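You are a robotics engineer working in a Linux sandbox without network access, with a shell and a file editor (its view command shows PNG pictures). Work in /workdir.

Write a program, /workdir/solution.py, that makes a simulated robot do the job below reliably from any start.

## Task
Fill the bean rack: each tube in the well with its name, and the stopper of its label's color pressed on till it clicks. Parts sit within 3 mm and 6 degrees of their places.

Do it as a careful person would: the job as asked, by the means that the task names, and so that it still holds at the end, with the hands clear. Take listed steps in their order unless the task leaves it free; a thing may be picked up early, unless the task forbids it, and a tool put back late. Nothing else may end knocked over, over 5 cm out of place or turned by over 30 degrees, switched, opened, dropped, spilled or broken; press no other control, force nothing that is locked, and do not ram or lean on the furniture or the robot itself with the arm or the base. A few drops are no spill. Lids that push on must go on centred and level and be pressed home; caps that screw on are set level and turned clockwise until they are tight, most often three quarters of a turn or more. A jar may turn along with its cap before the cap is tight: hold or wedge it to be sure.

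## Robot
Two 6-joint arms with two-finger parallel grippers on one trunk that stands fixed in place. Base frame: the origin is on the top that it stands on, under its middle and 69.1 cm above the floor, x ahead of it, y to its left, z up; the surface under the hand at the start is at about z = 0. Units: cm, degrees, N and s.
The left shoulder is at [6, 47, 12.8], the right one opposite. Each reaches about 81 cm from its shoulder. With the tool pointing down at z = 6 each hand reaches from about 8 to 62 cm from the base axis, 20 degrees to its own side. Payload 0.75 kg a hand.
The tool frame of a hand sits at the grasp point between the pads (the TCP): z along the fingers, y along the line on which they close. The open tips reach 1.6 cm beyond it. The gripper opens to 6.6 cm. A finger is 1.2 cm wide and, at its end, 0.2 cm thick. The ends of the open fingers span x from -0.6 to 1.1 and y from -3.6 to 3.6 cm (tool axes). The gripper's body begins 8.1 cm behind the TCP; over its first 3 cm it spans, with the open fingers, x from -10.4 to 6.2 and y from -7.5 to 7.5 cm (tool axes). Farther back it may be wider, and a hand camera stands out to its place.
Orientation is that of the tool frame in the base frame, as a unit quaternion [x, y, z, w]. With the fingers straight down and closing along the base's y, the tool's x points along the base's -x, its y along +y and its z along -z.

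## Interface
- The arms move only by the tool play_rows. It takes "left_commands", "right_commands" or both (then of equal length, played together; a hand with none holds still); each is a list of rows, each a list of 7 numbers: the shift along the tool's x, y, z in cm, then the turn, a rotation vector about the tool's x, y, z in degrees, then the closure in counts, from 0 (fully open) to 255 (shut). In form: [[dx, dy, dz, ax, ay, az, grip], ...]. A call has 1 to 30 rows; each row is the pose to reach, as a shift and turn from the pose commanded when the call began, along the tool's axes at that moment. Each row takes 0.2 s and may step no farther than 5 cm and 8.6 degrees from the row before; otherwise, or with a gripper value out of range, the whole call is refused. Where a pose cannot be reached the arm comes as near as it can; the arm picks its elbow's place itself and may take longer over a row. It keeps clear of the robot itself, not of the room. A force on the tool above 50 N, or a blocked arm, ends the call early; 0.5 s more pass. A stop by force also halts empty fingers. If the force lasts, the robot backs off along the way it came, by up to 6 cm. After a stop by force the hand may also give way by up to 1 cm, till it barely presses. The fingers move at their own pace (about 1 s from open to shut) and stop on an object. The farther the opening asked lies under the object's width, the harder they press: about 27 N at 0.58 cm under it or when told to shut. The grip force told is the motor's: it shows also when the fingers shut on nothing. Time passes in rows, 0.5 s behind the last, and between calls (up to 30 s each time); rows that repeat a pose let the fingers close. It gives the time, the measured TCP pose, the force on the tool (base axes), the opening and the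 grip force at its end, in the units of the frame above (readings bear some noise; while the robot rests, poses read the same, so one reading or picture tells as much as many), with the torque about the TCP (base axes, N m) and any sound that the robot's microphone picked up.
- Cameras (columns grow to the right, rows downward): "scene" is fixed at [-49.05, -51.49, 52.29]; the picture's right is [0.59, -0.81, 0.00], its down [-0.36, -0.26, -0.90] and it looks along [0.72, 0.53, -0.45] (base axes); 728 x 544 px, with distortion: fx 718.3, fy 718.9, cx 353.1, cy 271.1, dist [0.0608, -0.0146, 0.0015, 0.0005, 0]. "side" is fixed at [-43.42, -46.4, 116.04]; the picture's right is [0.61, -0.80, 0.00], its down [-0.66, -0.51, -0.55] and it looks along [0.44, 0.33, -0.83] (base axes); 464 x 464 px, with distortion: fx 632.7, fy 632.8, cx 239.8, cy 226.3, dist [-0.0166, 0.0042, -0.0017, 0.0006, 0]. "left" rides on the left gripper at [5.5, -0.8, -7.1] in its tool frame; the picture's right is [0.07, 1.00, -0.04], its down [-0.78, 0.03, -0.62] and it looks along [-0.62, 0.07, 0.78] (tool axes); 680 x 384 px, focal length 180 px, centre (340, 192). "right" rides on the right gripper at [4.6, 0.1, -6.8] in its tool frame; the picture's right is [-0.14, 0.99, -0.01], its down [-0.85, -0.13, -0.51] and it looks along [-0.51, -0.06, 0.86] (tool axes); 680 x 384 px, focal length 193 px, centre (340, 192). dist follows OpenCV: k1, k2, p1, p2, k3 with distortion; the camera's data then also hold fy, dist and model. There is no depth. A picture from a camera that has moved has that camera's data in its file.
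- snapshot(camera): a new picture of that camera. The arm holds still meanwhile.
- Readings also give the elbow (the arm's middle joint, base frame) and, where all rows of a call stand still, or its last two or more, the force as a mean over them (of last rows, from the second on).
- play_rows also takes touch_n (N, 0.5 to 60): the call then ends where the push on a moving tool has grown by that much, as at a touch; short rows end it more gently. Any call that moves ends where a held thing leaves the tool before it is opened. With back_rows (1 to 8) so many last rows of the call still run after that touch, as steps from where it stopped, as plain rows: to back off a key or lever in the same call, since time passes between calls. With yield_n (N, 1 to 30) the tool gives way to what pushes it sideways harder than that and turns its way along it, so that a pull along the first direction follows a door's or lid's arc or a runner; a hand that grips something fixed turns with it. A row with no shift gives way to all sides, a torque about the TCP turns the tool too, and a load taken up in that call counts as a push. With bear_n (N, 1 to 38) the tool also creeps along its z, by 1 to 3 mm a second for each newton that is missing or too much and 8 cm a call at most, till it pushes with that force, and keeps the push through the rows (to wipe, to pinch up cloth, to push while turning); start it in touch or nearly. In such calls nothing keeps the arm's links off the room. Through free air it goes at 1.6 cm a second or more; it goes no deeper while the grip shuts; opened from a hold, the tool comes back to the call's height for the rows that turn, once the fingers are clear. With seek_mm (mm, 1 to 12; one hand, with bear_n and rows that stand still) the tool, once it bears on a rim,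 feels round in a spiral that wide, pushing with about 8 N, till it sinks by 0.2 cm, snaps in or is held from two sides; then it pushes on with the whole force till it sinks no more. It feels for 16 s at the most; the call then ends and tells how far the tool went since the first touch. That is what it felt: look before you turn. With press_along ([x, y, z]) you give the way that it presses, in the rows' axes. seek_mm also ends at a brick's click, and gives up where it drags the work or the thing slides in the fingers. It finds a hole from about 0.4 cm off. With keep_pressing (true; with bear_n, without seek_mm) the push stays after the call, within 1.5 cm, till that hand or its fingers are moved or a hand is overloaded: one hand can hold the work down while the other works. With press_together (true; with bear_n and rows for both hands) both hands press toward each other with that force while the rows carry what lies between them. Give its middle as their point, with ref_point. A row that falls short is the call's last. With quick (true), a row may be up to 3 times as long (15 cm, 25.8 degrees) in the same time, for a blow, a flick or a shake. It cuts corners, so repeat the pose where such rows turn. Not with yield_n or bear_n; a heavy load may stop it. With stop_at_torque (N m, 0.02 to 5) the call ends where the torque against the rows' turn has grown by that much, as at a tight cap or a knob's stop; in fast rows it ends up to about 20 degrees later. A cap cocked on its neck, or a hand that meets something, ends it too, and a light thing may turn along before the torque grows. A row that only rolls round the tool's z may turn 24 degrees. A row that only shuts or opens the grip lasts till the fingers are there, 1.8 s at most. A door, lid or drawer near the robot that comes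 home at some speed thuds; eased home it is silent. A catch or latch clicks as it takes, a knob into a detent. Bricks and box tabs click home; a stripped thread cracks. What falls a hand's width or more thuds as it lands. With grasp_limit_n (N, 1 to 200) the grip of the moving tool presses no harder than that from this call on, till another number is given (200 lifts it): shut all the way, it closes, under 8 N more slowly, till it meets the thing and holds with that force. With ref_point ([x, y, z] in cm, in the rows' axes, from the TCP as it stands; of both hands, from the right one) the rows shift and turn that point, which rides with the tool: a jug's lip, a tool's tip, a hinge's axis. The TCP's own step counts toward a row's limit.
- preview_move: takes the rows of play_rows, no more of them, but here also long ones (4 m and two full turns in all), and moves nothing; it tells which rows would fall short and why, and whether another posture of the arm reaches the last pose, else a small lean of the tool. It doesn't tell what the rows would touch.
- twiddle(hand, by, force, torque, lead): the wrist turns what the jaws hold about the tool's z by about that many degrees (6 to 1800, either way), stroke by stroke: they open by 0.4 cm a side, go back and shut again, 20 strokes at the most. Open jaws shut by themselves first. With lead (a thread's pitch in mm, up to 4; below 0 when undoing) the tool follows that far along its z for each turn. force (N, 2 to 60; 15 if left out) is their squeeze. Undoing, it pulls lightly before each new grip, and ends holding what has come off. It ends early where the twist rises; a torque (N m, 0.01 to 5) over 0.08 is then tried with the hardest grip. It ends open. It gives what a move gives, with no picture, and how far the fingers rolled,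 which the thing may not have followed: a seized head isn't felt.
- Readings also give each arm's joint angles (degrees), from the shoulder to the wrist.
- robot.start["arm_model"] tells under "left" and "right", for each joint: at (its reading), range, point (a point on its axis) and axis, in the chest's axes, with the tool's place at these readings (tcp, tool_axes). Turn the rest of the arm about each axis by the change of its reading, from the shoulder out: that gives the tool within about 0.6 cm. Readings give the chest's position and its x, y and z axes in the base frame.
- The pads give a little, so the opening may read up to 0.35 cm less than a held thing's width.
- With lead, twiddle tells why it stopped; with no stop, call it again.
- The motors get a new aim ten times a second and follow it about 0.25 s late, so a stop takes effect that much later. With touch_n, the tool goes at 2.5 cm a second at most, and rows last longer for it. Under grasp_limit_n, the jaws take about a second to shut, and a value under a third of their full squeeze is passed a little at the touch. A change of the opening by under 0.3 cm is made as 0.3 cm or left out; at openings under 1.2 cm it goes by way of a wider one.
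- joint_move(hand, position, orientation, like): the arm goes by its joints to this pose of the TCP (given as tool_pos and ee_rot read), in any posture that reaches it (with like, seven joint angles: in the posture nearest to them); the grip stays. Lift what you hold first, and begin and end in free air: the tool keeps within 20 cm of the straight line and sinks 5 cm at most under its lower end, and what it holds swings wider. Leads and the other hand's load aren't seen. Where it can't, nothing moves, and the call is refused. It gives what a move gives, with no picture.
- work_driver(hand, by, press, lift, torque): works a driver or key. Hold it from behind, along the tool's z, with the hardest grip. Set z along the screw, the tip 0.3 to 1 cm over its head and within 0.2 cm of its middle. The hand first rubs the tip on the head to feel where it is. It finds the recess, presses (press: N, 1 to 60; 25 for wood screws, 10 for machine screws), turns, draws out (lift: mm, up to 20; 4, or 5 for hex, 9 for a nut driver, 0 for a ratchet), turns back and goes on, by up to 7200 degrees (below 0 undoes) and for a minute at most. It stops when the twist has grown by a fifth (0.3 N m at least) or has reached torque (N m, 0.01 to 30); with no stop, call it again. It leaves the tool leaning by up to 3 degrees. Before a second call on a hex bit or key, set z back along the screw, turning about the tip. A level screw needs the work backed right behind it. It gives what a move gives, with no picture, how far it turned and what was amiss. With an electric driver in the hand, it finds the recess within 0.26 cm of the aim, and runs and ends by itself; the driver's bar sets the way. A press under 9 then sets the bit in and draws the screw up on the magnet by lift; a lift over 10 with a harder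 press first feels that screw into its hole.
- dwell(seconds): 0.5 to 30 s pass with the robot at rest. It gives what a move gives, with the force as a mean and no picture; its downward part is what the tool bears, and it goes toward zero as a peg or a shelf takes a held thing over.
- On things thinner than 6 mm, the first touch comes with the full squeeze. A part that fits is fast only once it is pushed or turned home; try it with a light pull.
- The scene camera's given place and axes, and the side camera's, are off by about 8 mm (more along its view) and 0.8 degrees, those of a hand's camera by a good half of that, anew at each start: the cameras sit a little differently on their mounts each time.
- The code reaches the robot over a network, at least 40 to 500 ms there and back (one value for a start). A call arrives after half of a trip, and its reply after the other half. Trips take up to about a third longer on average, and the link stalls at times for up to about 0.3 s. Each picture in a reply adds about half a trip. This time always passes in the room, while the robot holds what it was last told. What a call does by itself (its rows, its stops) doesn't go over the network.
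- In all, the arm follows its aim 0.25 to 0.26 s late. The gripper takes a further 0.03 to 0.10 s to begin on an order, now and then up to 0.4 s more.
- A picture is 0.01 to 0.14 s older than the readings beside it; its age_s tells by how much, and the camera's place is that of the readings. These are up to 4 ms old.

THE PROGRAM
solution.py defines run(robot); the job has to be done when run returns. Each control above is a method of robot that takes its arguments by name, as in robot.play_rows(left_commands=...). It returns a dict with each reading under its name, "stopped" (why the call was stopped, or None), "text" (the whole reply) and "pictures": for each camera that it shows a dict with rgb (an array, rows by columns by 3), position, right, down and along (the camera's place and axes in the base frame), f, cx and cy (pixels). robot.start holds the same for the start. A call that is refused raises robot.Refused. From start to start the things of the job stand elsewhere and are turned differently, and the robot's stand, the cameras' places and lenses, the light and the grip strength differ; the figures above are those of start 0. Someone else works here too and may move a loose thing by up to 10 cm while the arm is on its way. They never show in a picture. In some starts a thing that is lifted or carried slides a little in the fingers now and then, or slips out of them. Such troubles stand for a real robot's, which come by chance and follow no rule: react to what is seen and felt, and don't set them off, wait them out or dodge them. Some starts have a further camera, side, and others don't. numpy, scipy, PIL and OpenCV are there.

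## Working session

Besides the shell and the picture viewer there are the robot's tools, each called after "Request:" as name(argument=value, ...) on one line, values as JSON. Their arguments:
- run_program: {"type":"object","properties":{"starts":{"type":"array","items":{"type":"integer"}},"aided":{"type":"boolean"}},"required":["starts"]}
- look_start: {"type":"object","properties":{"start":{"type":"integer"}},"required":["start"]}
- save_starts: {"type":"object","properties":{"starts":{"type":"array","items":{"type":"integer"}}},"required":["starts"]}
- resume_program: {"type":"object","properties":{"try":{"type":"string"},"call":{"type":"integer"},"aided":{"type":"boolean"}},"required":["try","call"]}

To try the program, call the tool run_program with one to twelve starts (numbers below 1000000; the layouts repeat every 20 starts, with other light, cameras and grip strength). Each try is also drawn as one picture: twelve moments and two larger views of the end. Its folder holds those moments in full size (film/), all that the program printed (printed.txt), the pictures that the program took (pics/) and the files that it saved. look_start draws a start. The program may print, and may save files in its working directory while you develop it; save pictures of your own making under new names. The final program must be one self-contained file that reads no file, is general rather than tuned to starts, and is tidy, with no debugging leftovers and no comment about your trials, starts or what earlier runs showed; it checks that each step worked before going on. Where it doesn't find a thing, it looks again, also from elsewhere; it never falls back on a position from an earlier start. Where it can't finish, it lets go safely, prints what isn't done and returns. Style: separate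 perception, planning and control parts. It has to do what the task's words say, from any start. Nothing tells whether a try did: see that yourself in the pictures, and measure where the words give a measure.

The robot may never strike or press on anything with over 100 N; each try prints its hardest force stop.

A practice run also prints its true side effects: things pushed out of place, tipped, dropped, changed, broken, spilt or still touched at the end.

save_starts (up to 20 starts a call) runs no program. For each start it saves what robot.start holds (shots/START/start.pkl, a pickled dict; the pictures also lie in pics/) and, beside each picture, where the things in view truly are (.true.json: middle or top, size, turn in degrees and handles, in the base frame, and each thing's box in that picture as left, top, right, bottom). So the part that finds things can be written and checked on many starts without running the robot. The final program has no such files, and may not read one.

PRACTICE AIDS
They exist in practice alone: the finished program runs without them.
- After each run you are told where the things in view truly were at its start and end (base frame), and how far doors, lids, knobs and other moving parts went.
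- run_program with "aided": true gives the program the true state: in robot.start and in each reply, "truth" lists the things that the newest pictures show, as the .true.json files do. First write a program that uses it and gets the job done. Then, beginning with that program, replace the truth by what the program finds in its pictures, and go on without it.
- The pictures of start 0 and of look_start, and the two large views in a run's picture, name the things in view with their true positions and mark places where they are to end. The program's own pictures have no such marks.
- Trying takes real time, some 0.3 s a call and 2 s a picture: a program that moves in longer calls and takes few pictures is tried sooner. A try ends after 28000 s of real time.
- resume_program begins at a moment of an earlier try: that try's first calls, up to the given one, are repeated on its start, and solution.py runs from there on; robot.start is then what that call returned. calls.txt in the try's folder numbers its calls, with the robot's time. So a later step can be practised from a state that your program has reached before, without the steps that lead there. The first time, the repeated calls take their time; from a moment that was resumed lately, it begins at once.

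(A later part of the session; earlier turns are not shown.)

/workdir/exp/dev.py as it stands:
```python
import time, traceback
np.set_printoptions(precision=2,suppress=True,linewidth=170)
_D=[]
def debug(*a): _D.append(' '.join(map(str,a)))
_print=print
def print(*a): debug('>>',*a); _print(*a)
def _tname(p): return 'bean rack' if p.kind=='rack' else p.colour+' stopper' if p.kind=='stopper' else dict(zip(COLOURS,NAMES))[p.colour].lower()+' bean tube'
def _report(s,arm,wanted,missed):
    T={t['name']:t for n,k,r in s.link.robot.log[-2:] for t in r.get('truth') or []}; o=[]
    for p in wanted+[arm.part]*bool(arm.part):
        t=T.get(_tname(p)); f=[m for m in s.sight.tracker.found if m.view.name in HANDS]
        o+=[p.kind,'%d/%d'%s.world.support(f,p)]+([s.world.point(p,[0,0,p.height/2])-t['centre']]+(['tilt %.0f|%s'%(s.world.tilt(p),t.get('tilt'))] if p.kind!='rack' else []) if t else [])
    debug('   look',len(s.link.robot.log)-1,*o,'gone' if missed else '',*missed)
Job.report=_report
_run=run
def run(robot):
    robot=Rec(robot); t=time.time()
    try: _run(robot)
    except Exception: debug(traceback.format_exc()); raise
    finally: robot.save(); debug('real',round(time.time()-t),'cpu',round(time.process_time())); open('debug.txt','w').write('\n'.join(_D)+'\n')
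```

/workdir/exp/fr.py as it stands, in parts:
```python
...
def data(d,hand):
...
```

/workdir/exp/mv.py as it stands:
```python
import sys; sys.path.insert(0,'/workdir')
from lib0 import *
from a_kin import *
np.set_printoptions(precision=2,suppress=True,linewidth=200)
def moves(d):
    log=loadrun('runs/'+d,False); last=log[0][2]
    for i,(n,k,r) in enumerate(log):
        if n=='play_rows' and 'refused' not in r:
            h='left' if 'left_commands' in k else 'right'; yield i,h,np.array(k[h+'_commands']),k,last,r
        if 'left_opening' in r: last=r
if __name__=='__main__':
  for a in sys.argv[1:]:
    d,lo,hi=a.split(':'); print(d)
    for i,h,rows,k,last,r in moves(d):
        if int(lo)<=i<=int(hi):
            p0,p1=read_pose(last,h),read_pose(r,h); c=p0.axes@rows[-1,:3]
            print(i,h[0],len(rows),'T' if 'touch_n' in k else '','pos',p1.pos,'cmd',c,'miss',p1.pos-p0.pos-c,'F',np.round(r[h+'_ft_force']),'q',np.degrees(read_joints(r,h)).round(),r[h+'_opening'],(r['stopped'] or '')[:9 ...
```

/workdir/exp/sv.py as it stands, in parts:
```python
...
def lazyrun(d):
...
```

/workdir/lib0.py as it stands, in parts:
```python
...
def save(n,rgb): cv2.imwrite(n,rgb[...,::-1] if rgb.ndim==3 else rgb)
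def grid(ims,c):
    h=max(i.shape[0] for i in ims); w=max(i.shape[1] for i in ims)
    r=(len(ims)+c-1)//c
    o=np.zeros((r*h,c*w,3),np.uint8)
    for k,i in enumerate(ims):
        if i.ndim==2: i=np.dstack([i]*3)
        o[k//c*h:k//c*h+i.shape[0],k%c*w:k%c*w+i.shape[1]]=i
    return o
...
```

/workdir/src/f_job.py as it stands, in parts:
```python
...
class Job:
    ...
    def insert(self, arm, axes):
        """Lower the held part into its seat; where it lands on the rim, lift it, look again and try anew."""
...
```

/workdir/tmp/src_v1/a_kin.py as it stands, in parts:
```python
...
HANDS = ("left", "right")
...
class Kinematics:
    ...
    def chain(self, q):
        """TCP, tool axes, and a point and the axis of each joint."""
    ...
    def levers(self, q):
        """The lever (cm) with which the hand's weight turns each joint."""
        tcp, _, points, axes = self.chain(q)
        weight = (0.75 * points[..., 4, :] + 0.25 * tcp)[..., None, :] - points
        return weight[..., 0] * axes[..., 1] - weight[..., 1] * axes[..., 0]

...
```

View /workdir/tmp/g.png

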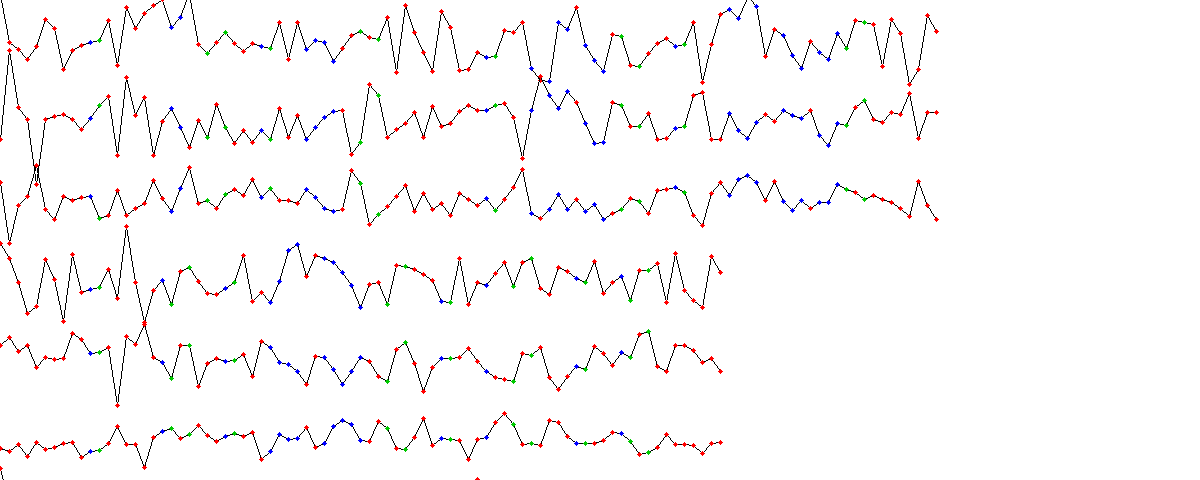

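```bash
cd /workdir && export OPENBLAS_NUM_THREADS=1 && cat > tmp/d4.py <<'P'
import sys; sys.path.insert(0,'/workdir/exp')
from fr import *
for r,(d,h) in enumerate([('010_start1','left'),('010_start5','right'),('010_start15','right')]):
    K,calls,x=data(d,h); E=[];X=[];TT=[];SS=[];prev=calls[0][1][0]; s=np.zeros(6);DQ=[];CT=[]
    for i,qc,q,F,T,o,contact in calls:
        DQ.append(abs(qc[-1]-prev).max())
        for a in qc: s=np.clip(s+(a-prev)/np.array([.003,.012,.006,.003,.003,.003]),-1,1); prev=a
        tcp,_,P,A=K.chain(q)
        E.append(np.degrees(q-qc[-1])); X.append(K.levers(q)); TT.append([np.cross(A,P[4]-P)@F/100,np.cross(A,tcp-P[4])@F/100,A@T]); SS.append(s); CT.append(contact)
    E,X,TT,SS,DQ,CT=map(np.array,(E,X,TT,SS,DQ,CT)); print(d,h); m=~CT
    for j in range(6):
        A=np.c_[np.ones(len(E)),X[:,j],TT[:,:,j]]; c=np.linalg.lstsq(A[m],E[m,j],rcond=1e-6)[0]; res=E[:,j]-A@c; sm=(DQ[1:]<0.03)&m[1:]&m[:-1]
        B=np.c_[np.ones(len(E)),X[:,j],SS[:,j],SS[:,j]*abs(X[:,j])*(j==1)]; c2=np.linalg.lstsq(B[m],E[m,j],rcond=1e-6)[0]; r2=E[:,j]-B@c2
        print(' ',j,(c*[1,100,1,1,1]),'res %.2f small %.2f'%(res[m].std(),np.diff(res)[sm].std()),'dir',c2*[1,100,1,100],'res %.2f small %.2f'%(r2[m].std(),np.diff(r2)[sm].std()))
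P
python tmp/d4.py | tr -s ' '
```

```text
010_start1 left
 0 [ 0.08 -0. 0.55 0.05 1.47] res 0.22 small 0.27 dir [ 0.09 0. -0.25 0. ] res 0.18 small 0.10
 1 [-0.01 2.27 0.34 0.05 0.14] res 0.27 small 0.19 dir [-0.3 3.17 -0.7 0.46] res 0.29 small 0.12
 2 [ 0.49 -0.42 0.35 -0.04 -0.15] res 0.43 small 0.29 dir [ 0.1 1.07 -0.29 0. ] res 0.46 small 0.23
 3 [-0. 16.14 -0. 0.22 0.7 ] res 0.14 small 0.18 dir [ 0.02 8.37 -0.08 0. ] res 0.14 small 0.17
 4 [ 0.01 10.9 0. 0.09 1.17] res 0.31 small 0.30 dir [ 0.04 13.53 -0.1 0. ] res 0.36 small 0.32
 5 [-0.26 -0. 0. -0. 1.59] res 0.20 small 0.21 dir [-0.26 0. -0.15 0. ] res 0.20 small 0.21
010_start5 right
 0 [ 0.07 -0. 0.47 -0.11 0.44] res 0.18 small 0.13 dir [ 0.04 0. -0.21 0. ] res 0.11 small 0.03
 1 [-0.05 2.32 0.37 0.05 0.16] res 0.21 small 0.17 dir [-0.1 2.85 0.11 -1.61] res 0.23 small 0.09
 2 [-0.96 5.01 0.38 -0.02 0.61] res 0.31 small 0.15 dir [-1.48 6.94 -0.33 0. ] res 0.33 small 0.09
 3 [ 0.06 17.64 0. -0.13 0.72] res 0.17 small 0.29 dir [ 0.05 16.94 -0.07 0. ] res 0.16 small 0.29
 4 [ 0.02 1.98 -0. 0.06 0.75] res 0.23 small 0.11 dir [ 0.02 2.42 -0.07 0. ] res 0.24 small 0.10
 5 [-0.22 0. 0. -0. 2.55] res 0.19 small 0.41 dir [-0.21 -0. -0.2 0. ] res 0.20 small 0.41
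010_start15 right
 0 [0.05 0. 0.59 0.05 0.3 ] res 0.21 small 0.21 dir [ 0.02 0. -0.31 0. ] res 0.14 small 0.13
 1 [-0.12 2.51 0.33 -0. -0.23] res 0.24 small 0.28 dir [-0.12 2.93 0.17 -1.84] res 0.19 small 0.12
 2 [-0.88 5.09 0.38 0.03 0.8 ] res 0.29 small 0.24 dir [-0.89 5.26 -0.35 0. ] res 0.30 small 0.16
 3 [-0.02 7.66 0. 0.16 1.04] res 0.18 small 0.14 dir [-0.02 7. -0.09 0. ] res 0.18 small 0.16
 4 [-0.15 6.67 -0. 0.02 0.48] res 0.22 small 0.20 dir [-0.14 7.38 -0.08 0. ] res 0.21 small 0.21
 5 [-0.11 -0. -0. 0. 2.57] res 0.31 small 0.25 dir [-0.08 -0. -0.29 0. ] res 0.28 small 0.12
```

```bash
cd /workdir && export OPENBLAS_NUM_THREADS=1 && grep -B16 -m1 "does not go" runs/010_start1/debug.txt | grep -v slide | cut -c1-130; grep -B16 -m1 "does not go" runs/010_start7/debug.txt | grep -v slide| cut -c1-130; python exp/mv.py 010_start1:125:145 | tr -s ' '
```

```text
   look 110 tube 53/56 [ 0.23  0.07 -0.09] tilt 0|0 
   grip -0.13 [-0.13 -0.05 -0.35]
   look 113 tube 40/41 [ 0.24  0.05 -0.12] tilt 1|1 
   look 116 rack 43/46 [ 0.17  0.21 -0.15] tube 34/41 [ 0.19  0.17 -0.11] tilt 1|1 
   look 119 rack 32/34 [ 0.17  0.21 -0.15] tube 36/41 [ 0.25  0.21 -0.14] tilt 0|0 
   in [ 0.11 -0.01  0.74] [1.  3.5 9.7]
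   look 129 rack 30/32 [ 0.17  0.2  -0.15] tube 36/41 [ 0.17  0.14 -0.13] tilt 0|0 
   in [-0.02 -0.02  0.75] [-0.9 -2.6  2.3]
   look 135 rack 30/32 [ 0.17  0.2  -0.15] tube 34/40 [ 0.24  0.16 -0.1 ] tilt 0|1 
   in [0.11 0.28 0.87] [ 0.6 -0.2  5.8]
   look 145 rack 31/34 [ 0.17  0.2  -0.16] tube 33/42 [ 0.23  0.19 -0.12] tilt 0|0 
   in [0.1  0.23 0.95] [ 2.8  6.2 13.1]
   look 152 rack 30/33 [ 0.17  0.2  -0.16] tube 33/42 [ 0.17  0.18 -0.12] tilt 1|0 
   in [ 0.17 -0.03  0.7 ] [3.3 5.  5. ]
   look 159 rack 32/34 [ 0.17  0.2  -0.15] tube 34/42 [ 0.17  0.17 -0.11] tilt 0|0 
   in [-0.04  0.1   0.86] [-0.8  1.3  8.2]
>> Setback: the yellow tube does not go into the rack.
   look 85 tube 43/56 [-0.15  0.42 -0.09] tilt 0|0 
   grip -0.12 [ 0.06 -0.   -0.15]
   look 88 tube 36/45 [-0.19  0.48 -0.07] tilt 2|1 
   look 91 rack 46/53 [ 0.01  0.26 -0.11] tube 35/45 [-0.07  0.39 -0.02] tilt 1|1 
   look 94 rack 39/42 [ 0.01  0.27 -0.11] tube 40/45 [-0.07  0.37 -0.07] tilt 0|1 
   in [0.07 0.04 0.8 ] [-0.9  0.1 11.8]
   look 101 rack 40/43 [ 0.01  0.27 -0.12] tube 38/45 [ 0.01  0.38 -0.02] tilt 0|0 
   in [ 0.13 -0.1   0.96] [ 4.1 -4.5 11.2]
   look 110 rack 40/42 [ 0.01  0.27 -0.12] tube 36/46 [ 0.02  0.33 -0.05] tilt 0|0 
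   in [ 0.06 -0.11  0.82] [ 2.4 -3.3  2.9]
   look 117 rack 42/44 [ 0.01  0.27 -0.12] tube 39/45 [-0.05  0.4  -0.1 ] tilt 0|1 
   in [0.1  0.05 0.97] [ 3.  -3.2 13.8]
   look 125 rack 39/42 [ 0.01  0.27 -0.12] tube 37/45 [-0.02  0.41 -0.12] tilt 0|0 
   in [-0.05 -0.04  0.86] [ 1.6 -1.1 11.1]
   look 132 rack 42/43 [ 0.01  0.27 -0.12] tube 37/44 [-0.04  0.41 -0.02] tilt 1|0 
   in [ 0.13 -0.02  0.89] [ 6.5 -8.6  7.6]
>> Setback: the yellow tube does not go into the rack.
010_start1
125 r 4 T pos [29.98 -3.37 9.06] cmd [-0.3 -0.31 -2.47] miss [0.37 0.28 1.69] F [ 1. 4. 10.] q [ 63. 29. 74. -4. 74. -13.] 3.25 
126 r 4 pos [29.99 -3.41 9.59] cmd [0.15 0.28 2.46] miss [-0.14 -0.32 -1.93] F [-1. -2. -5.] q [ 63. 29. 73. -4. 76. -13.] 3.25 
127 r 3 pos [29.98 -3.33 10.13] cmd [-0.26 0.13 0.73] miss [ 0.25 -0.05 -0.19] F [ 1. -1. -6.] q [ 63. 29. 72. -4. 77. -13.] 3.25 
130 r 2 pos [29.86 -3.39 9.77] cmd [-0.25 -0.29 -0.83] miss [0.13 0.23 0.47] F [ 9. 14. -1.] q [ 63. 29. 74. -4. 76. -13.] 3.25 
131 r 4 T pos [29.85 -3.38 9.04] cmd [-0.01 -0.03 -2.07] miss [0. 0.04 1.34] F [-1. -3. 2.] q [ 63. 29. 75. -4. 74. -13.] 3.25 
132 r 4 pos [29.81 -3.43 9.97] cmd [0.15 0.28 2.46] miss [-0.19 -0.33 -1.53] F [-1. -3. -6.] q [ 63. 29. 73. -4. 76. -13.] 3.25 
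133 r 2 pos [29.85 -3.31 10.18] cmd [0.1 0.05 0.31] miss [-0.06 0.07 -0.1 ] F [ 2. 3. -5.] q [ 63. 29. 73. -4. 77. -13.] 3.25 
136 r 2 pos [29.73 -3.51 9.71] cmd [-0.01 -0.59 -0.86] miss [-0.11 0.39 0.39] F [ 7. 15. 1.] q [ 63. 29. 74. -4. 76. -13.] 3.25 
137 r 2 pos [29.72 -3.54 9.67] cmd [ 0.26 -0.14 -0.07] miss [-0.27 0.11 0.03] F [ 2. 8. -2.] q [ 63. 29. 74. -4. 76. -13.] 3.25 
138 r 2 pos [29.88 -3.67 9.67] cmd [0.22 0.15 0.11] miss [-0.06 -0.28 -0.11] F [-2. -2. -4.] q [ 63. 29. 74. -4. 76. -13.] 3.25 
139 r 2 pos [30.03 -3.61 9.7 ] cmd [-0.16 0.18 0.08] miss [ 0.31 -0.12 -0.05] F [ 0. -0. -3.] q [ 63. 29. 74. -4. 76. -13.] 3.25 
140 r 2 pos [29.92 -3.57 9.86] cmd [-0.35 0.22 -0.11] miss [ 0.24 -0.18 0.27] F [-3. -6. -4.] q [ 63. 29. 74. -4. 76. -13.] 3.25 
141 r 4 T pos [29.94 -3.28 9.17] cmd [-0.24 -0.3 -2.14] miss [0.26 0.59 1.45] F [ 1. -0. 6.] q [ 63. 29. 74. -3. 74. -13.] 3.25 
142 r 4 pos [29.82 -3.48 9.53] cmd [0.15 0.27 2.46] miss [-0.27 -0.47 -2.1 ] F [-0. -2. -6.] q [ 63. 29. 74. -4. 76. -13.] 3.25 
143 r 3 pos [29.95 -3.5 10.25] cmd [0.12 0.09 0.77] miss [ 0.01 -0.11 -0.05] F [ 2. 0. -6.] q [ 63. 29. 72. -4. 77. -13.] 3.25 
```

```bash
cd /workdir && export OPENBLAS_NUM_THREADS=1 && for s in 8 10 12; do echo == $s; grep -v -E "find|labels|cards|calib" runs/010_start$s/debug.txt | awk '/Setback/{last=NR} {a[NR]=$0} END{for(i=1;i<=last;i++) if(a[i] ~ /cost|unload|Setback| ! /|| a[i+1] ~ /Setback/|| a[i+2] ~ /Setback/) print a[i]}' | grep -v snap | cut -c1-130; done; grep -A22 -m1 "^red tube" runs/010_start2/debug.txt | cut -c1-130
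```

```text
== 8
blue tube right cost 0.0 lean 0 None t 56.0
red tube right cost 1.6 lean 20 None t 110.4
green tube right cost 0.3 lean 0 None t 150.7
yellow tube left cost 1.1 lean 10 None t 210.9
   look 140 rack 38/42 [-0.22  0.19 -0.1 ] tube 39/44 [-0.24  0.31 -0.06] tilt 0|0 
   look 143 rack 32/34 [-0.23  0.19 -0.1 ] tube 39/44 [-0.31  0.24 -0.06] tilt 0|1 
>> Setback: the left hand is held back.
unload yellow tube 0.8685186107807467 None
   look 163 rack 39/43 [-0.22  0.2  -0.09] tube 39/44 [-0.23  0.3  -0.02] tilt 0|0 
>> Setback: the left hand is held back.
unload yellow tube 0.8537575470141431 None
green stopper left cost 3.1 lean 30 None t 349.8
   press 18 [-0.01 -0.   -0.31] [ 5.11 -9.87 23.9 ]
>> Setback: a move was refused: row 1 steps farther than a row can; nothing moved.
unload green stopper 8.000087658533435 [ 18.   -14.    -0.77]
   ! pop None
   slide? (6, 19) (11, 16) [-0.31  0.08 -0.15]
   look 251 stopper 0/0 [-0.15 -0.04 -0.01] tilt 14|54 
>> Setback: the left hand is held back.
unload green stopper 8.000082717784444 [16.    4.   -0.77]
   left? green stopper [0.18] [1.] False
   look 292 stopper 0/0 [ 0.3  -1.5  -0.02] tilt 0|0 gone green tube
>> Setback: the green tube is not where it was.
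== 10
blue tube right cost 2.6 lean 30 None t 51.8
yellow tube right cost 0.0 lean 0 None t 108.8
red tube right cost 1.9 lean -15 None t 141.3
   slide? (7, 42) (11, 48) [ 0.76 -0.    1.45]
   look 95 rack 48/65 [-0.18  0.14  0.1 ] tube 0/0 [-0.21 -0.02 -1.21] tilt 16|1 
>> Setback: the right hand cannot reach that far.
unload red tube 8.000070937854426 [22.    2.   -0.46]
   left? red tube [0.] [1.] False
   look 106 tube 0/0 [1.3  3.4  2.69] tilt 0|90 gone red tube
>> Setback: the red tube is not where it was.
== 12
blue tube right cost 0.1 lean 0 None t 52.9
yellow tube right cost 0.2 lean 0 None t 112.8
green tube right cost 0.5 lean 10 None t 145.3
   slide? (27, 45) (27, 45) [ 0.03 -0.01  0.16]
   look 94 rack 45/54 [0.31 0.08 0.13] tube 27/45 [ 0.21 -0.01  0.34] tilt 0|0 
>> Setback: the right hand is held back.
unload green tube 0.3942467600140431 None
   slide? (28, 45) (32, 45) [0.09 0.01 0.22]
   look 114 rack 45/52 [0.31 0.08 0.12] tube 31/45 [ 0.28 -0.02  0.38] tilt 1|1 
>> Setback: the right hand is held back.
unload green tube 0.41239603900439414 None
   slide? (31, 45) (30, 45) [0.03 0.03 0.12]
   look 134 rack 48/54 [0.31 0.1  0.12] tube 30/45 [ 0.25 -0.06  0.39] tilt 1|1 
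>> Setback: the right hand is held back.
unload green tube 8.001439651764949 [ 12.   -18.    -0.68]
red tube left cost 0.0 lean 0 None t 304.7
blue stopper right cost 0.0 lean 0 None t 338.6
   look 188 
   look 190 stopper 32/32 [0.39 0.01 0.16] tilt 0|0 
>> Setback: the right hand is held back.
blue stopper right cost 0.5 lean 0 None t 403.1
yellow stopper right cost 0.7 lean 0 None t 470.8
   press 32 [-0.04 -0.05 -0.02] [-4.06 -6.04 37.92]
   press 36 [-0.02 -0.03 -0.01] [-5.02 -7.51 42.42]
>> Setback: a move was refused: row 1 steps farther than a row can; nothing moved.
red tube right cost 3.9 lean 30 None t 140.7
   look 65 
   look 67 tube 52/56 [ 0.46  0.54 -0.04] tilt 0|0 
   look 70 tube 23/56 [ 0.45  0.53 -0.03] tilt 0|0 
   grip -0.13 [ 0.04  0.17 -0.16]
   slide? (26, 47) (25, 47) [-0.03 -0.01 -0.03]
   look 73 tube 26/47 [ 0.48  0.56 -0.04] tilt 1|1 
   slide? (29, 45) (34, 48) [0.18 0.01 0.35]
   look 76 rack 20/20 [ 0.27  0.27 -0.15] tube 29/45 [0.18 0.18 0.  ] tilt 3|2 
   slide? (34, 48) (34, 48) [-0.   -0.02  0.16]
   look 79 rack 25/25 [ 0.25  0.27 -0.15] tube 35/48 [ 0.16  0.26 -0.08] tilt 1|1 
   in [-0.04  0.19  1.04] [0.  3.8 4. ]
   slide? (30, 49) (30, 49) [ 0.01 -0.    0.06]
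   look 89 rack 26/26 [ 0.24  0.27 -0.15] tube 32/48 [ 0.2   0.25 -0.12] tilt 0|1 
   in [0.07 0.04 0.85] [1.7 3.3 5.4]
   slide? (34, 48) (34, 48) [-0.05 -0.    0.08]
   look 96 rack 26/26 [ 0.24  0.28 -0.15] tube 35/48 [ 0.11  0.28 -0.05] tilt 0|0 
   in [0.02 0.04 0.97] [0.7 1.8 3.9]
   slide? (31, 49) (31, 50) [0.   0.01 0.01]
   look 102 rack 26/26 [ 0.24  0.28 -0.15] tube 30/49 [ 0.17  0.24 -0.1 ] tilt 0|0 
   in [0.12 0.21 0.93] [0.6 0.3 8.8]
   slide? (30, 49) (37, 56) [1.01 0.01 1.49]
   look 110 rack 29/30 [ 0.25  0.29 -0.15] tube 35/56 [ 0.94  1.66 -2.28] tilt 25|4 
```

```bash
cd /workdir && export OPENBLAS_NUM_THREADS=1 && grep -A9 -m1 "^red tube" runs/010_start10/debug.txt | cut -c1-130; cat > exp/show.py <<'P'
import sys; sys.path.insert(0,'/workdir/exp')
from sv import *
ims=[]
for a in sys.argv[1:]:
    d,*ks=a.split(':'); log,shots=lazyrun('runs/'+d)
    for k in ks:
        for c,p,r in shots:
            if p['i']==int(k):
                im=p['rgb']; im=im[:,130:550] if c in HANDS else im[80:464,200:620]; im=im.copy(); cv2.putText(im,f'{d[9:]}:{k}',(4,16),0,.5,(255,255,0)); ims.append(im)
save('tmp/g.png',grid(ims,min(3,len(ims))))
P
python exp/show.py 010_start10:92:95 010_start2:70:102:110 010_start12:94
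```

```text
red tube right cost 1.9 lean -15 None t 141.3
   look 83 
   look 85 tube 28/56 [-0.26  0.19  0.08] tilt 0|0 
   look 88 tube 28/56 [-0.25  0.18  0.08] tilt 0|0 
   grip -0.12 [-0.1   0.07 -0.02]
   slide? (14, 42) (15, 47) [ 2.74 -0.02  0.69]
   look 91 tube 0/0 [-0.18  0.13  0.07] tilt 1|0 
   slide? (7, 42) (11, 48) [ 0.76 -0.    1.45]
   look 95 rack 48/65 [-0.18  0.14  0.1 ] tube 0/0 [-0.21 -0.02 -1.21] tilt 16|1 
>> Setback: the right hand cannot reach that far.
```

View /workdir/tmp/g.png

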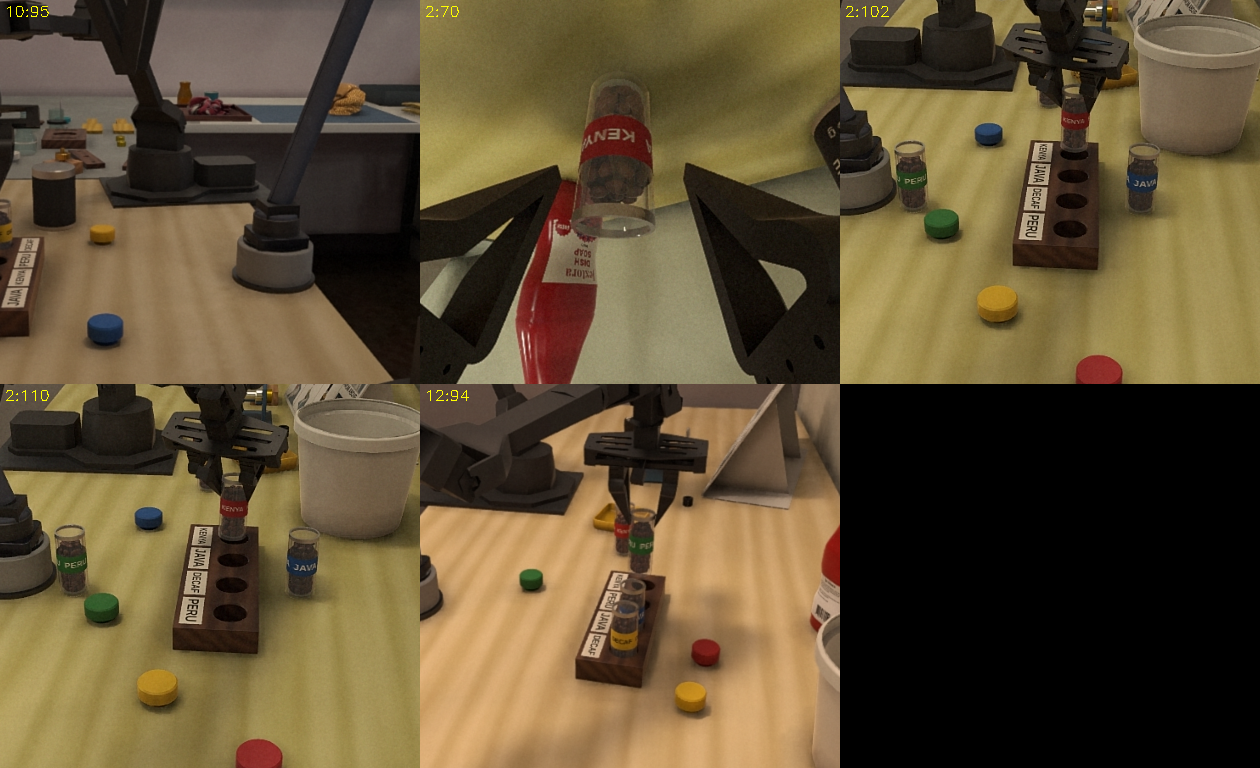

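```bash
cd /workdir && wc -l src/*.py exp/rec.py exp/dev.py && cat mkdev.sh mk.sh && cat src/a_kin.py src/e_arm.py
```

```text
   147 src/a_kin.py
   408 src/b_see.py
   505 src/c2_find.py
   275 src/c_world.py
   247 src/d_plan.py
   136 src/e_arm.py
   347 src/f_job.py
    16 exp/rec.py
    20 exp/dev.py
  2101 total
#!/bin/bash
cd /workdir; ./mk.sh src/a_kin.py src/b_see.py src/c_world.py src/c2_find.py src/d_plan.py src/e_arm.py src/f_job.py exp/rec.py exp/dev.py "$@"
#!/bin/bash
# usage: mk.sh files...
cd /workdir; python - "$@" <<'P'
import sys
out=[]
for f in sys.argv[1:]:
    out.append(''.join(l for l in open(f) if not l.rstrip().endswith('# DEV')).strip('\n'))
open('solution.py','w').write('\n\n\n'.join(out)+'\n')
P
python -m py_compile solution.py && wc -l solution.py
import collections
import functools
import itertools
import math

import cv2
import numpy as np
from scipy import linalg, ndimage, optimize
from scipy.spatial.transform import Rotation

HANDS = ("left", "right")
UP = np.array([0.0, 0.0, 1.0])
debug = print  # DEV2


# =============================================================================
# Geometry
# =============================================================================

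def unit(v):
    v = np.asarray(v, float)
    return v / np.maximum(np.linalg.norm(v, axis=-1, keepdims=True), 1e-12)


def norm(v):
    return float(np.linalg.norm(v))


def rot(vec):
    """Rotation matrix of a rotation vector (radians)."""
    return cv2.Rodrigues(np.asarray(vec, float).reshape(3, 1))[0]


def rotvec(matrix):
    return Rotation.from_matrix(matrix).as_rotvec()


def wrap(angle):
    return (angle + math.pi) % (2 * math.pi) - math.pi


def tool_axes(heading, lean):
    """Tool axes with a level closing line; the fingers lean from straight down toward the heading."""
    c, s, cl, sl = math.cos(heading), math.sin(heading), math.cos(lean), math.sin(lean)
    return np.array([[-cl * c, -s, sl * c], [-cl * s, c, sl * s], [-sl, 0.0, -cl]])


def turn_onto(a, b):
    """The least rotation that lays unit vector a on b."""
    axis = np.cross(a, b)
    return rot((unit(axis) if norm(axis) > 1e-9 else np.roll(a, 1)) * math.atan2(norm(axis), a @ b))


class Pose(collections.namedtuple("Pose", "pos axes")):
    """A frame: its origin and, as columns, its axes."""

    def __matmul__(self, other):
        return Pose(self.apply(other.pos), self.axes @ other.axes)

    def apply(self, points):
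        return self.pos + points @ self.axes.T

    def inverse(self):
        return Pose(-self.pos @ self.axes, self.axes.T)

    def shifted(self, shift):
        return Pose(self.pos + shift, self.axes)

    def raised(self, height):
        return self.shifted(height * UP)

    def toward(self, other, share):
        return Pose(self.pos + share * (other.pos - self.pos), self.axes @ rot(share * rotvec(self.axes.T @ other.axes)))


def stacked(poses):
    return Pose(*map(np.array, zip(*poses)))


class Kinematics:
    """One arm: waist, shoulder, elbow and a spherical wrist. Angles are in radians; arguments may be stacks."""

    MOVING = [0, 1, 3, 4, 5, 6]

    def __init__(self, model, chest):
        self.limits = np.radians(model["range"])[self.MOVING]
        self.set_joints(np.array(model["tcp"]) + chest, Rotation.from_matrix(np.transpose(model["tool_axes"])).as_matrix(),
                        np.array(model["point"])[self.MOVING] + chest, unit(np.array(model["axis"])[self.MOVING]))
        tcp, tool, points, axes = self.chain(-np.radians(model["at"])[self.MOVING])
        points[2:, :2] = tcp[:2] = points[2, 0], points[1, 1]
        self.set_joints(tcp, np.round(tool), points, np.round(axes))
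        self.shoulder, upper = points[1], points[2] - points[1]
        self.upper, self.upper_bend = norm(upper), math.atan2(upper[0], upper[2])
        self.fore, self.hand = norm(points[4] - points[2]), norm(tcp - points[4])

    def set_joints(self, tcp, tool, points, axes):
        self.links, self.tool, self.axes = np.diff(np.vstack([np.zeros(3), points, tcp]), axis=0), tool, axes
        self.crosses = np.cross(np.eye(3), axes[:, None])

    def turns(self, q):
        angles, crosses = q[..., None, None], self.crosses[:q.shape[-1]]
        return np.eye(3) + np.sin(angles) * crosses + (1 - np.cos(angles)) * (crosses @ crosses)

    def chain(self, q):
        """TCP, tool axes, and a point and the axis of each joint."""
        turns, turn, place = self.turns(q), np.eye(3), self.links[0]
        points, axes = np.empty(q.shape + (3,)), np.empty(q.shape + (3,))
        for i in range(6):
            turn = turn @ turns[..., i, :, :]
            points[..., i, :], axes[..., i, :] = place, turn @ self.axes[i]
            place = place + turn @ self.links[i + 1]
        return place, turn @ self.tool, points, axes

    def forward(self, q):
        return Pose(*self.chain(q)[:2])

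    def jacobian(self, q):
        """Shift (cm) and turn of the tool for each joint's turn, in base axes."""
        tcp, _, points, axes = self.chain(q)
        return np.vstack([np.cross(axes, tcp - points).T, axes.T])

    def levers(self, q):
        """The lever (cm) with which the hand's weight turns each joint."""
        tcp, _, points, axes = self.chain(q)
        weight = (0.75 * points[..., 4, :] + 0.25 * tcp)[..., None, :] - points
        return weight[..., 0] * axes[..., 1] - weight[..., 1] * axes[..., 0]

    def inverse(self, pos, axes):
        """Elbow-up joint angles for a tool pose; not a number where it is out of reach."""
        dx, dy, dz = np.moveaxis(pos - self.hand * axes[..., 2] - self.shoulder, -1, 0)
        out, signs = np.hypot(dx, dy), self.axes.sum(axis=1)
        cosine = (out * out + dz * dz - self.upper ** 2 - self.fore ** 2) / (2 * self.upper * self.fore)
        bend = np.arccos(np.where(abs(cosine) < 1, cosine, np.nan))
        upper = np.arctan2(out, dz) - np.arctan2(self.fore * np.sin(bend), self.upper + self.fore * cosine)
        arm = np.stack([np.arctan2(dy, dx), upper - self.upper_bend, bend + self.upper_bend], -1) * signs[:3]
        waist, shoulder, elbow = np.moveaxis(self.turns(arm), -3, 0)
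        rest = np.moveaxis((waist @ shoulder @ elbow).swapaxes(-1, -2) @ axes @ self.tool.T, (-2, -1), (0, 1))
        wrist = [np.arctan2(rest[1, 2], rest[0, 2]), np.arccos(np.clip(rest[2, 2], -1, 1)), np.arctan2(rest[2, 1], -rest[2, 0])]
        return np.concatenate([arm, np.stack(wrist, -1) * signs[3:]], -1)


def read_pose(reading, hand):
    return Pose(np.array(reading[hand + "_tool_pos"], float), Rotation.from_quat(reading[hand + "_ee_rot"]).as_matrix())


def read_joints(reading, hand):
    return np.radians(reading[hand + "_joint angles"])[Kinematics.MOVING]
from d_plan import *  # DEV

# =============================================================================
# Control: one arm
# =============================================================================

class Setback(Exception):
    """A step did not go as planned; the job takes a new look and goes on from what it sees."""


class Link:
    """The robot's calls, with the newest readings kept at hand."""

    def __init__(self, robot):
        self.robot, self.reading, self.clicks = robot, robot.start, 0

    def listen(self, reply):
        self.clicks += any(sound in str(reply.get("heard", "")) for sound in ("snap", "click"))
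        if reply.get("heard") or reply.get("stopped"): debug("   !", reply.get("heard"), reply.get("stopped"))  # DEV2
        return reply

    def play(self, hand, rows, **options):
        try:
            self.reading = self.listen(self.robot.play_rows(**{hand + "_commands": np.round(rows, 4).tolist()}, **options))
        except self.robot.Refused as refusal:
            raise Setback(f"a move was refused: {refusal}") from refusal
        return self.reading

    def shot(self, camera):
        return camera, self.listen(self.robot.snapshot(camera=camera))["pictures"][camera], self.reading


class Arm:
    """Moves a hand along joint paths, leading each soft joint by its sag and its friction."""

    FRICTION = np.radians([0.18, 0.33, 0.36, 0.08, 0.05, 0.25])
    SAG = 3.3e-4 * np.array([0, 1, 1, 2, 4, 0])
    STIFFNESS = np.array([5000.0, 21000.0, 21500.0, 7000.0, 12000.0, 2000.0])

    def __init__(self, link, hand, kinematics, world):
        self.link, self.hand, self.kinematics, self.world = link, hand, kinematics, world
        self.drag = np.zeros(6)
        self.opening_asked = FULL_OPENING
        self.aim = self.joints
        self.command = self.aim + self.lead(self.aim)
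        self.part = None

    def reading(self, name):
        return np.asarray(self.link.reading[f"{self.hand}_{name}"], float)

    @property
    def opening(self):
        return float(self.reading("opening"))

    @property
    def force(self):
        return self.reading("mean force" if f"{self.hand}_mean force" in self.link.reading else "ft_force")

    @property
    def joints(self):
        q = read_joints(self.link.reading, self.hand)
        fine = self.kinematics.inverse(*read_pose(self.link.reading, self.hand))
        return fine if abs(fine - q).max() < 0.02 else q

    @property
    def pose(self):
        return self.world.tool_pose(self.hand, self.joints)

    def lead(self, q):
        return self.FRICTION * self.drag - self.SAG * self.kinematics.levers(q)

    def take_bearings(self):
        """Count the next rows from where the arm has got to."""
        self.aim = self.joints
        self.command = self.aim + self.lead(self.aim)

    def send(self, commands, **options):
        """Play joint commands as rows. Returns why they were stopped, or None."""
        closure = np.clip(255 * (1 - self.opening_asked / FULL_OPENING), 0, 255)
        for first in range(0, len(commands), 30):
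            chunk, origin = commands[first:first + 30], self.kinematics.forward(self.command).inverse()
            steps = [origin @ self.kinematics.forward(q) for q in chunk]
            reply = self.link.play(self.hand, [[*pos, *np.degrees(rotvec(axes)), closure] for pos, axes in steps], **options)
            self.command = chunk[-1]
            if reply["stopped"]:
                self.take_bearings()
                return reply["stopped"]
        return None

    def paced(self, leg, stride):
        """Joint angles, one set a row, that ease from the present aim along a leg."""
        path = np.array([self.aim] + list(leg))
        poses = [self.kinematics.forward(q) for q in path]
        steps = [max(norm(b.pos - a.pos) / stride, norm(rotvec(a.axes.T @ b.axes)) / 0.12, abs(turn).max() / 0.15, 1e-6)
                 for a, b, turn in zip(poses, poses[1:], np.diff(path, axis=0))]
        along = np.r_[0, np.cumsum(steps)]
        count = math.ceil(along[-1] + min(along[-1], 2))
        speeds = np.minimum(np.minimum(np.arange(count), np.arange(count)[::-1]) + 1, 3)
        return np.array([np.interp(np.cumsum(speeds) / speeds.sum() * along[-1], along, joint) for joint in path.T]).T

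    def follow(self, legs, stride=3.5, afresh=True, **options):
        """Go along legs of joint angles; afresh also makes up for what the last move fell short by."""
        if afresh:
            self.take_bearings()
        commands = []
        for leg in legs:
            rows = self.paced(leg, stride)
            if commands and len(commands) + len(rows) >= 30:
                stopped, commands = self.send(commands, **options), []
                if stopped:
                    return stopped
            for q in rows:
                self.drag, self.aim = np.clip(self.drag + (q - self.aim) / 0.002, -1, 1), q
                commands.append(q + self.lead(q))
        return self.send(commands + commands[-1:], **options)

    def open_to(self, opening):
        self.opening_asked = opening
        return self.send([self.command] * 2)

    def bear_down(self, forces):
        """Press straight down, ever harder, by winding up the joints' springs; then ease off. True at a click."""
        clicks, place, base = self.link.clicks, self.pose.pos, self.command
        jacobian = self.kinematics.jacobian(self.joints)
        for force in forces:
            target = base - jacobian[2] * force / self.STIFFNESS
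            if self.send([(self.command + target) / 2] + [target] * 3):
                return self.link.clicks > clicks
            strayed = self.pose.pos - place
            debug("   press", force, strayed.round(2), self.force)  # DEV2
            if self.link.clicks > clicks or norm(self.force) > 42 or norm(strayed) > 0.7:
                break
            base = base - np.linalg.solve(jacobian, np.r_[0.7 * strayed[:2], 0, 0, 0, 0])
        self.aim = self.joints
        self.send([self.aim + self.lead(self.aim)] * 2)
        return self.link.clicks > clicks
```

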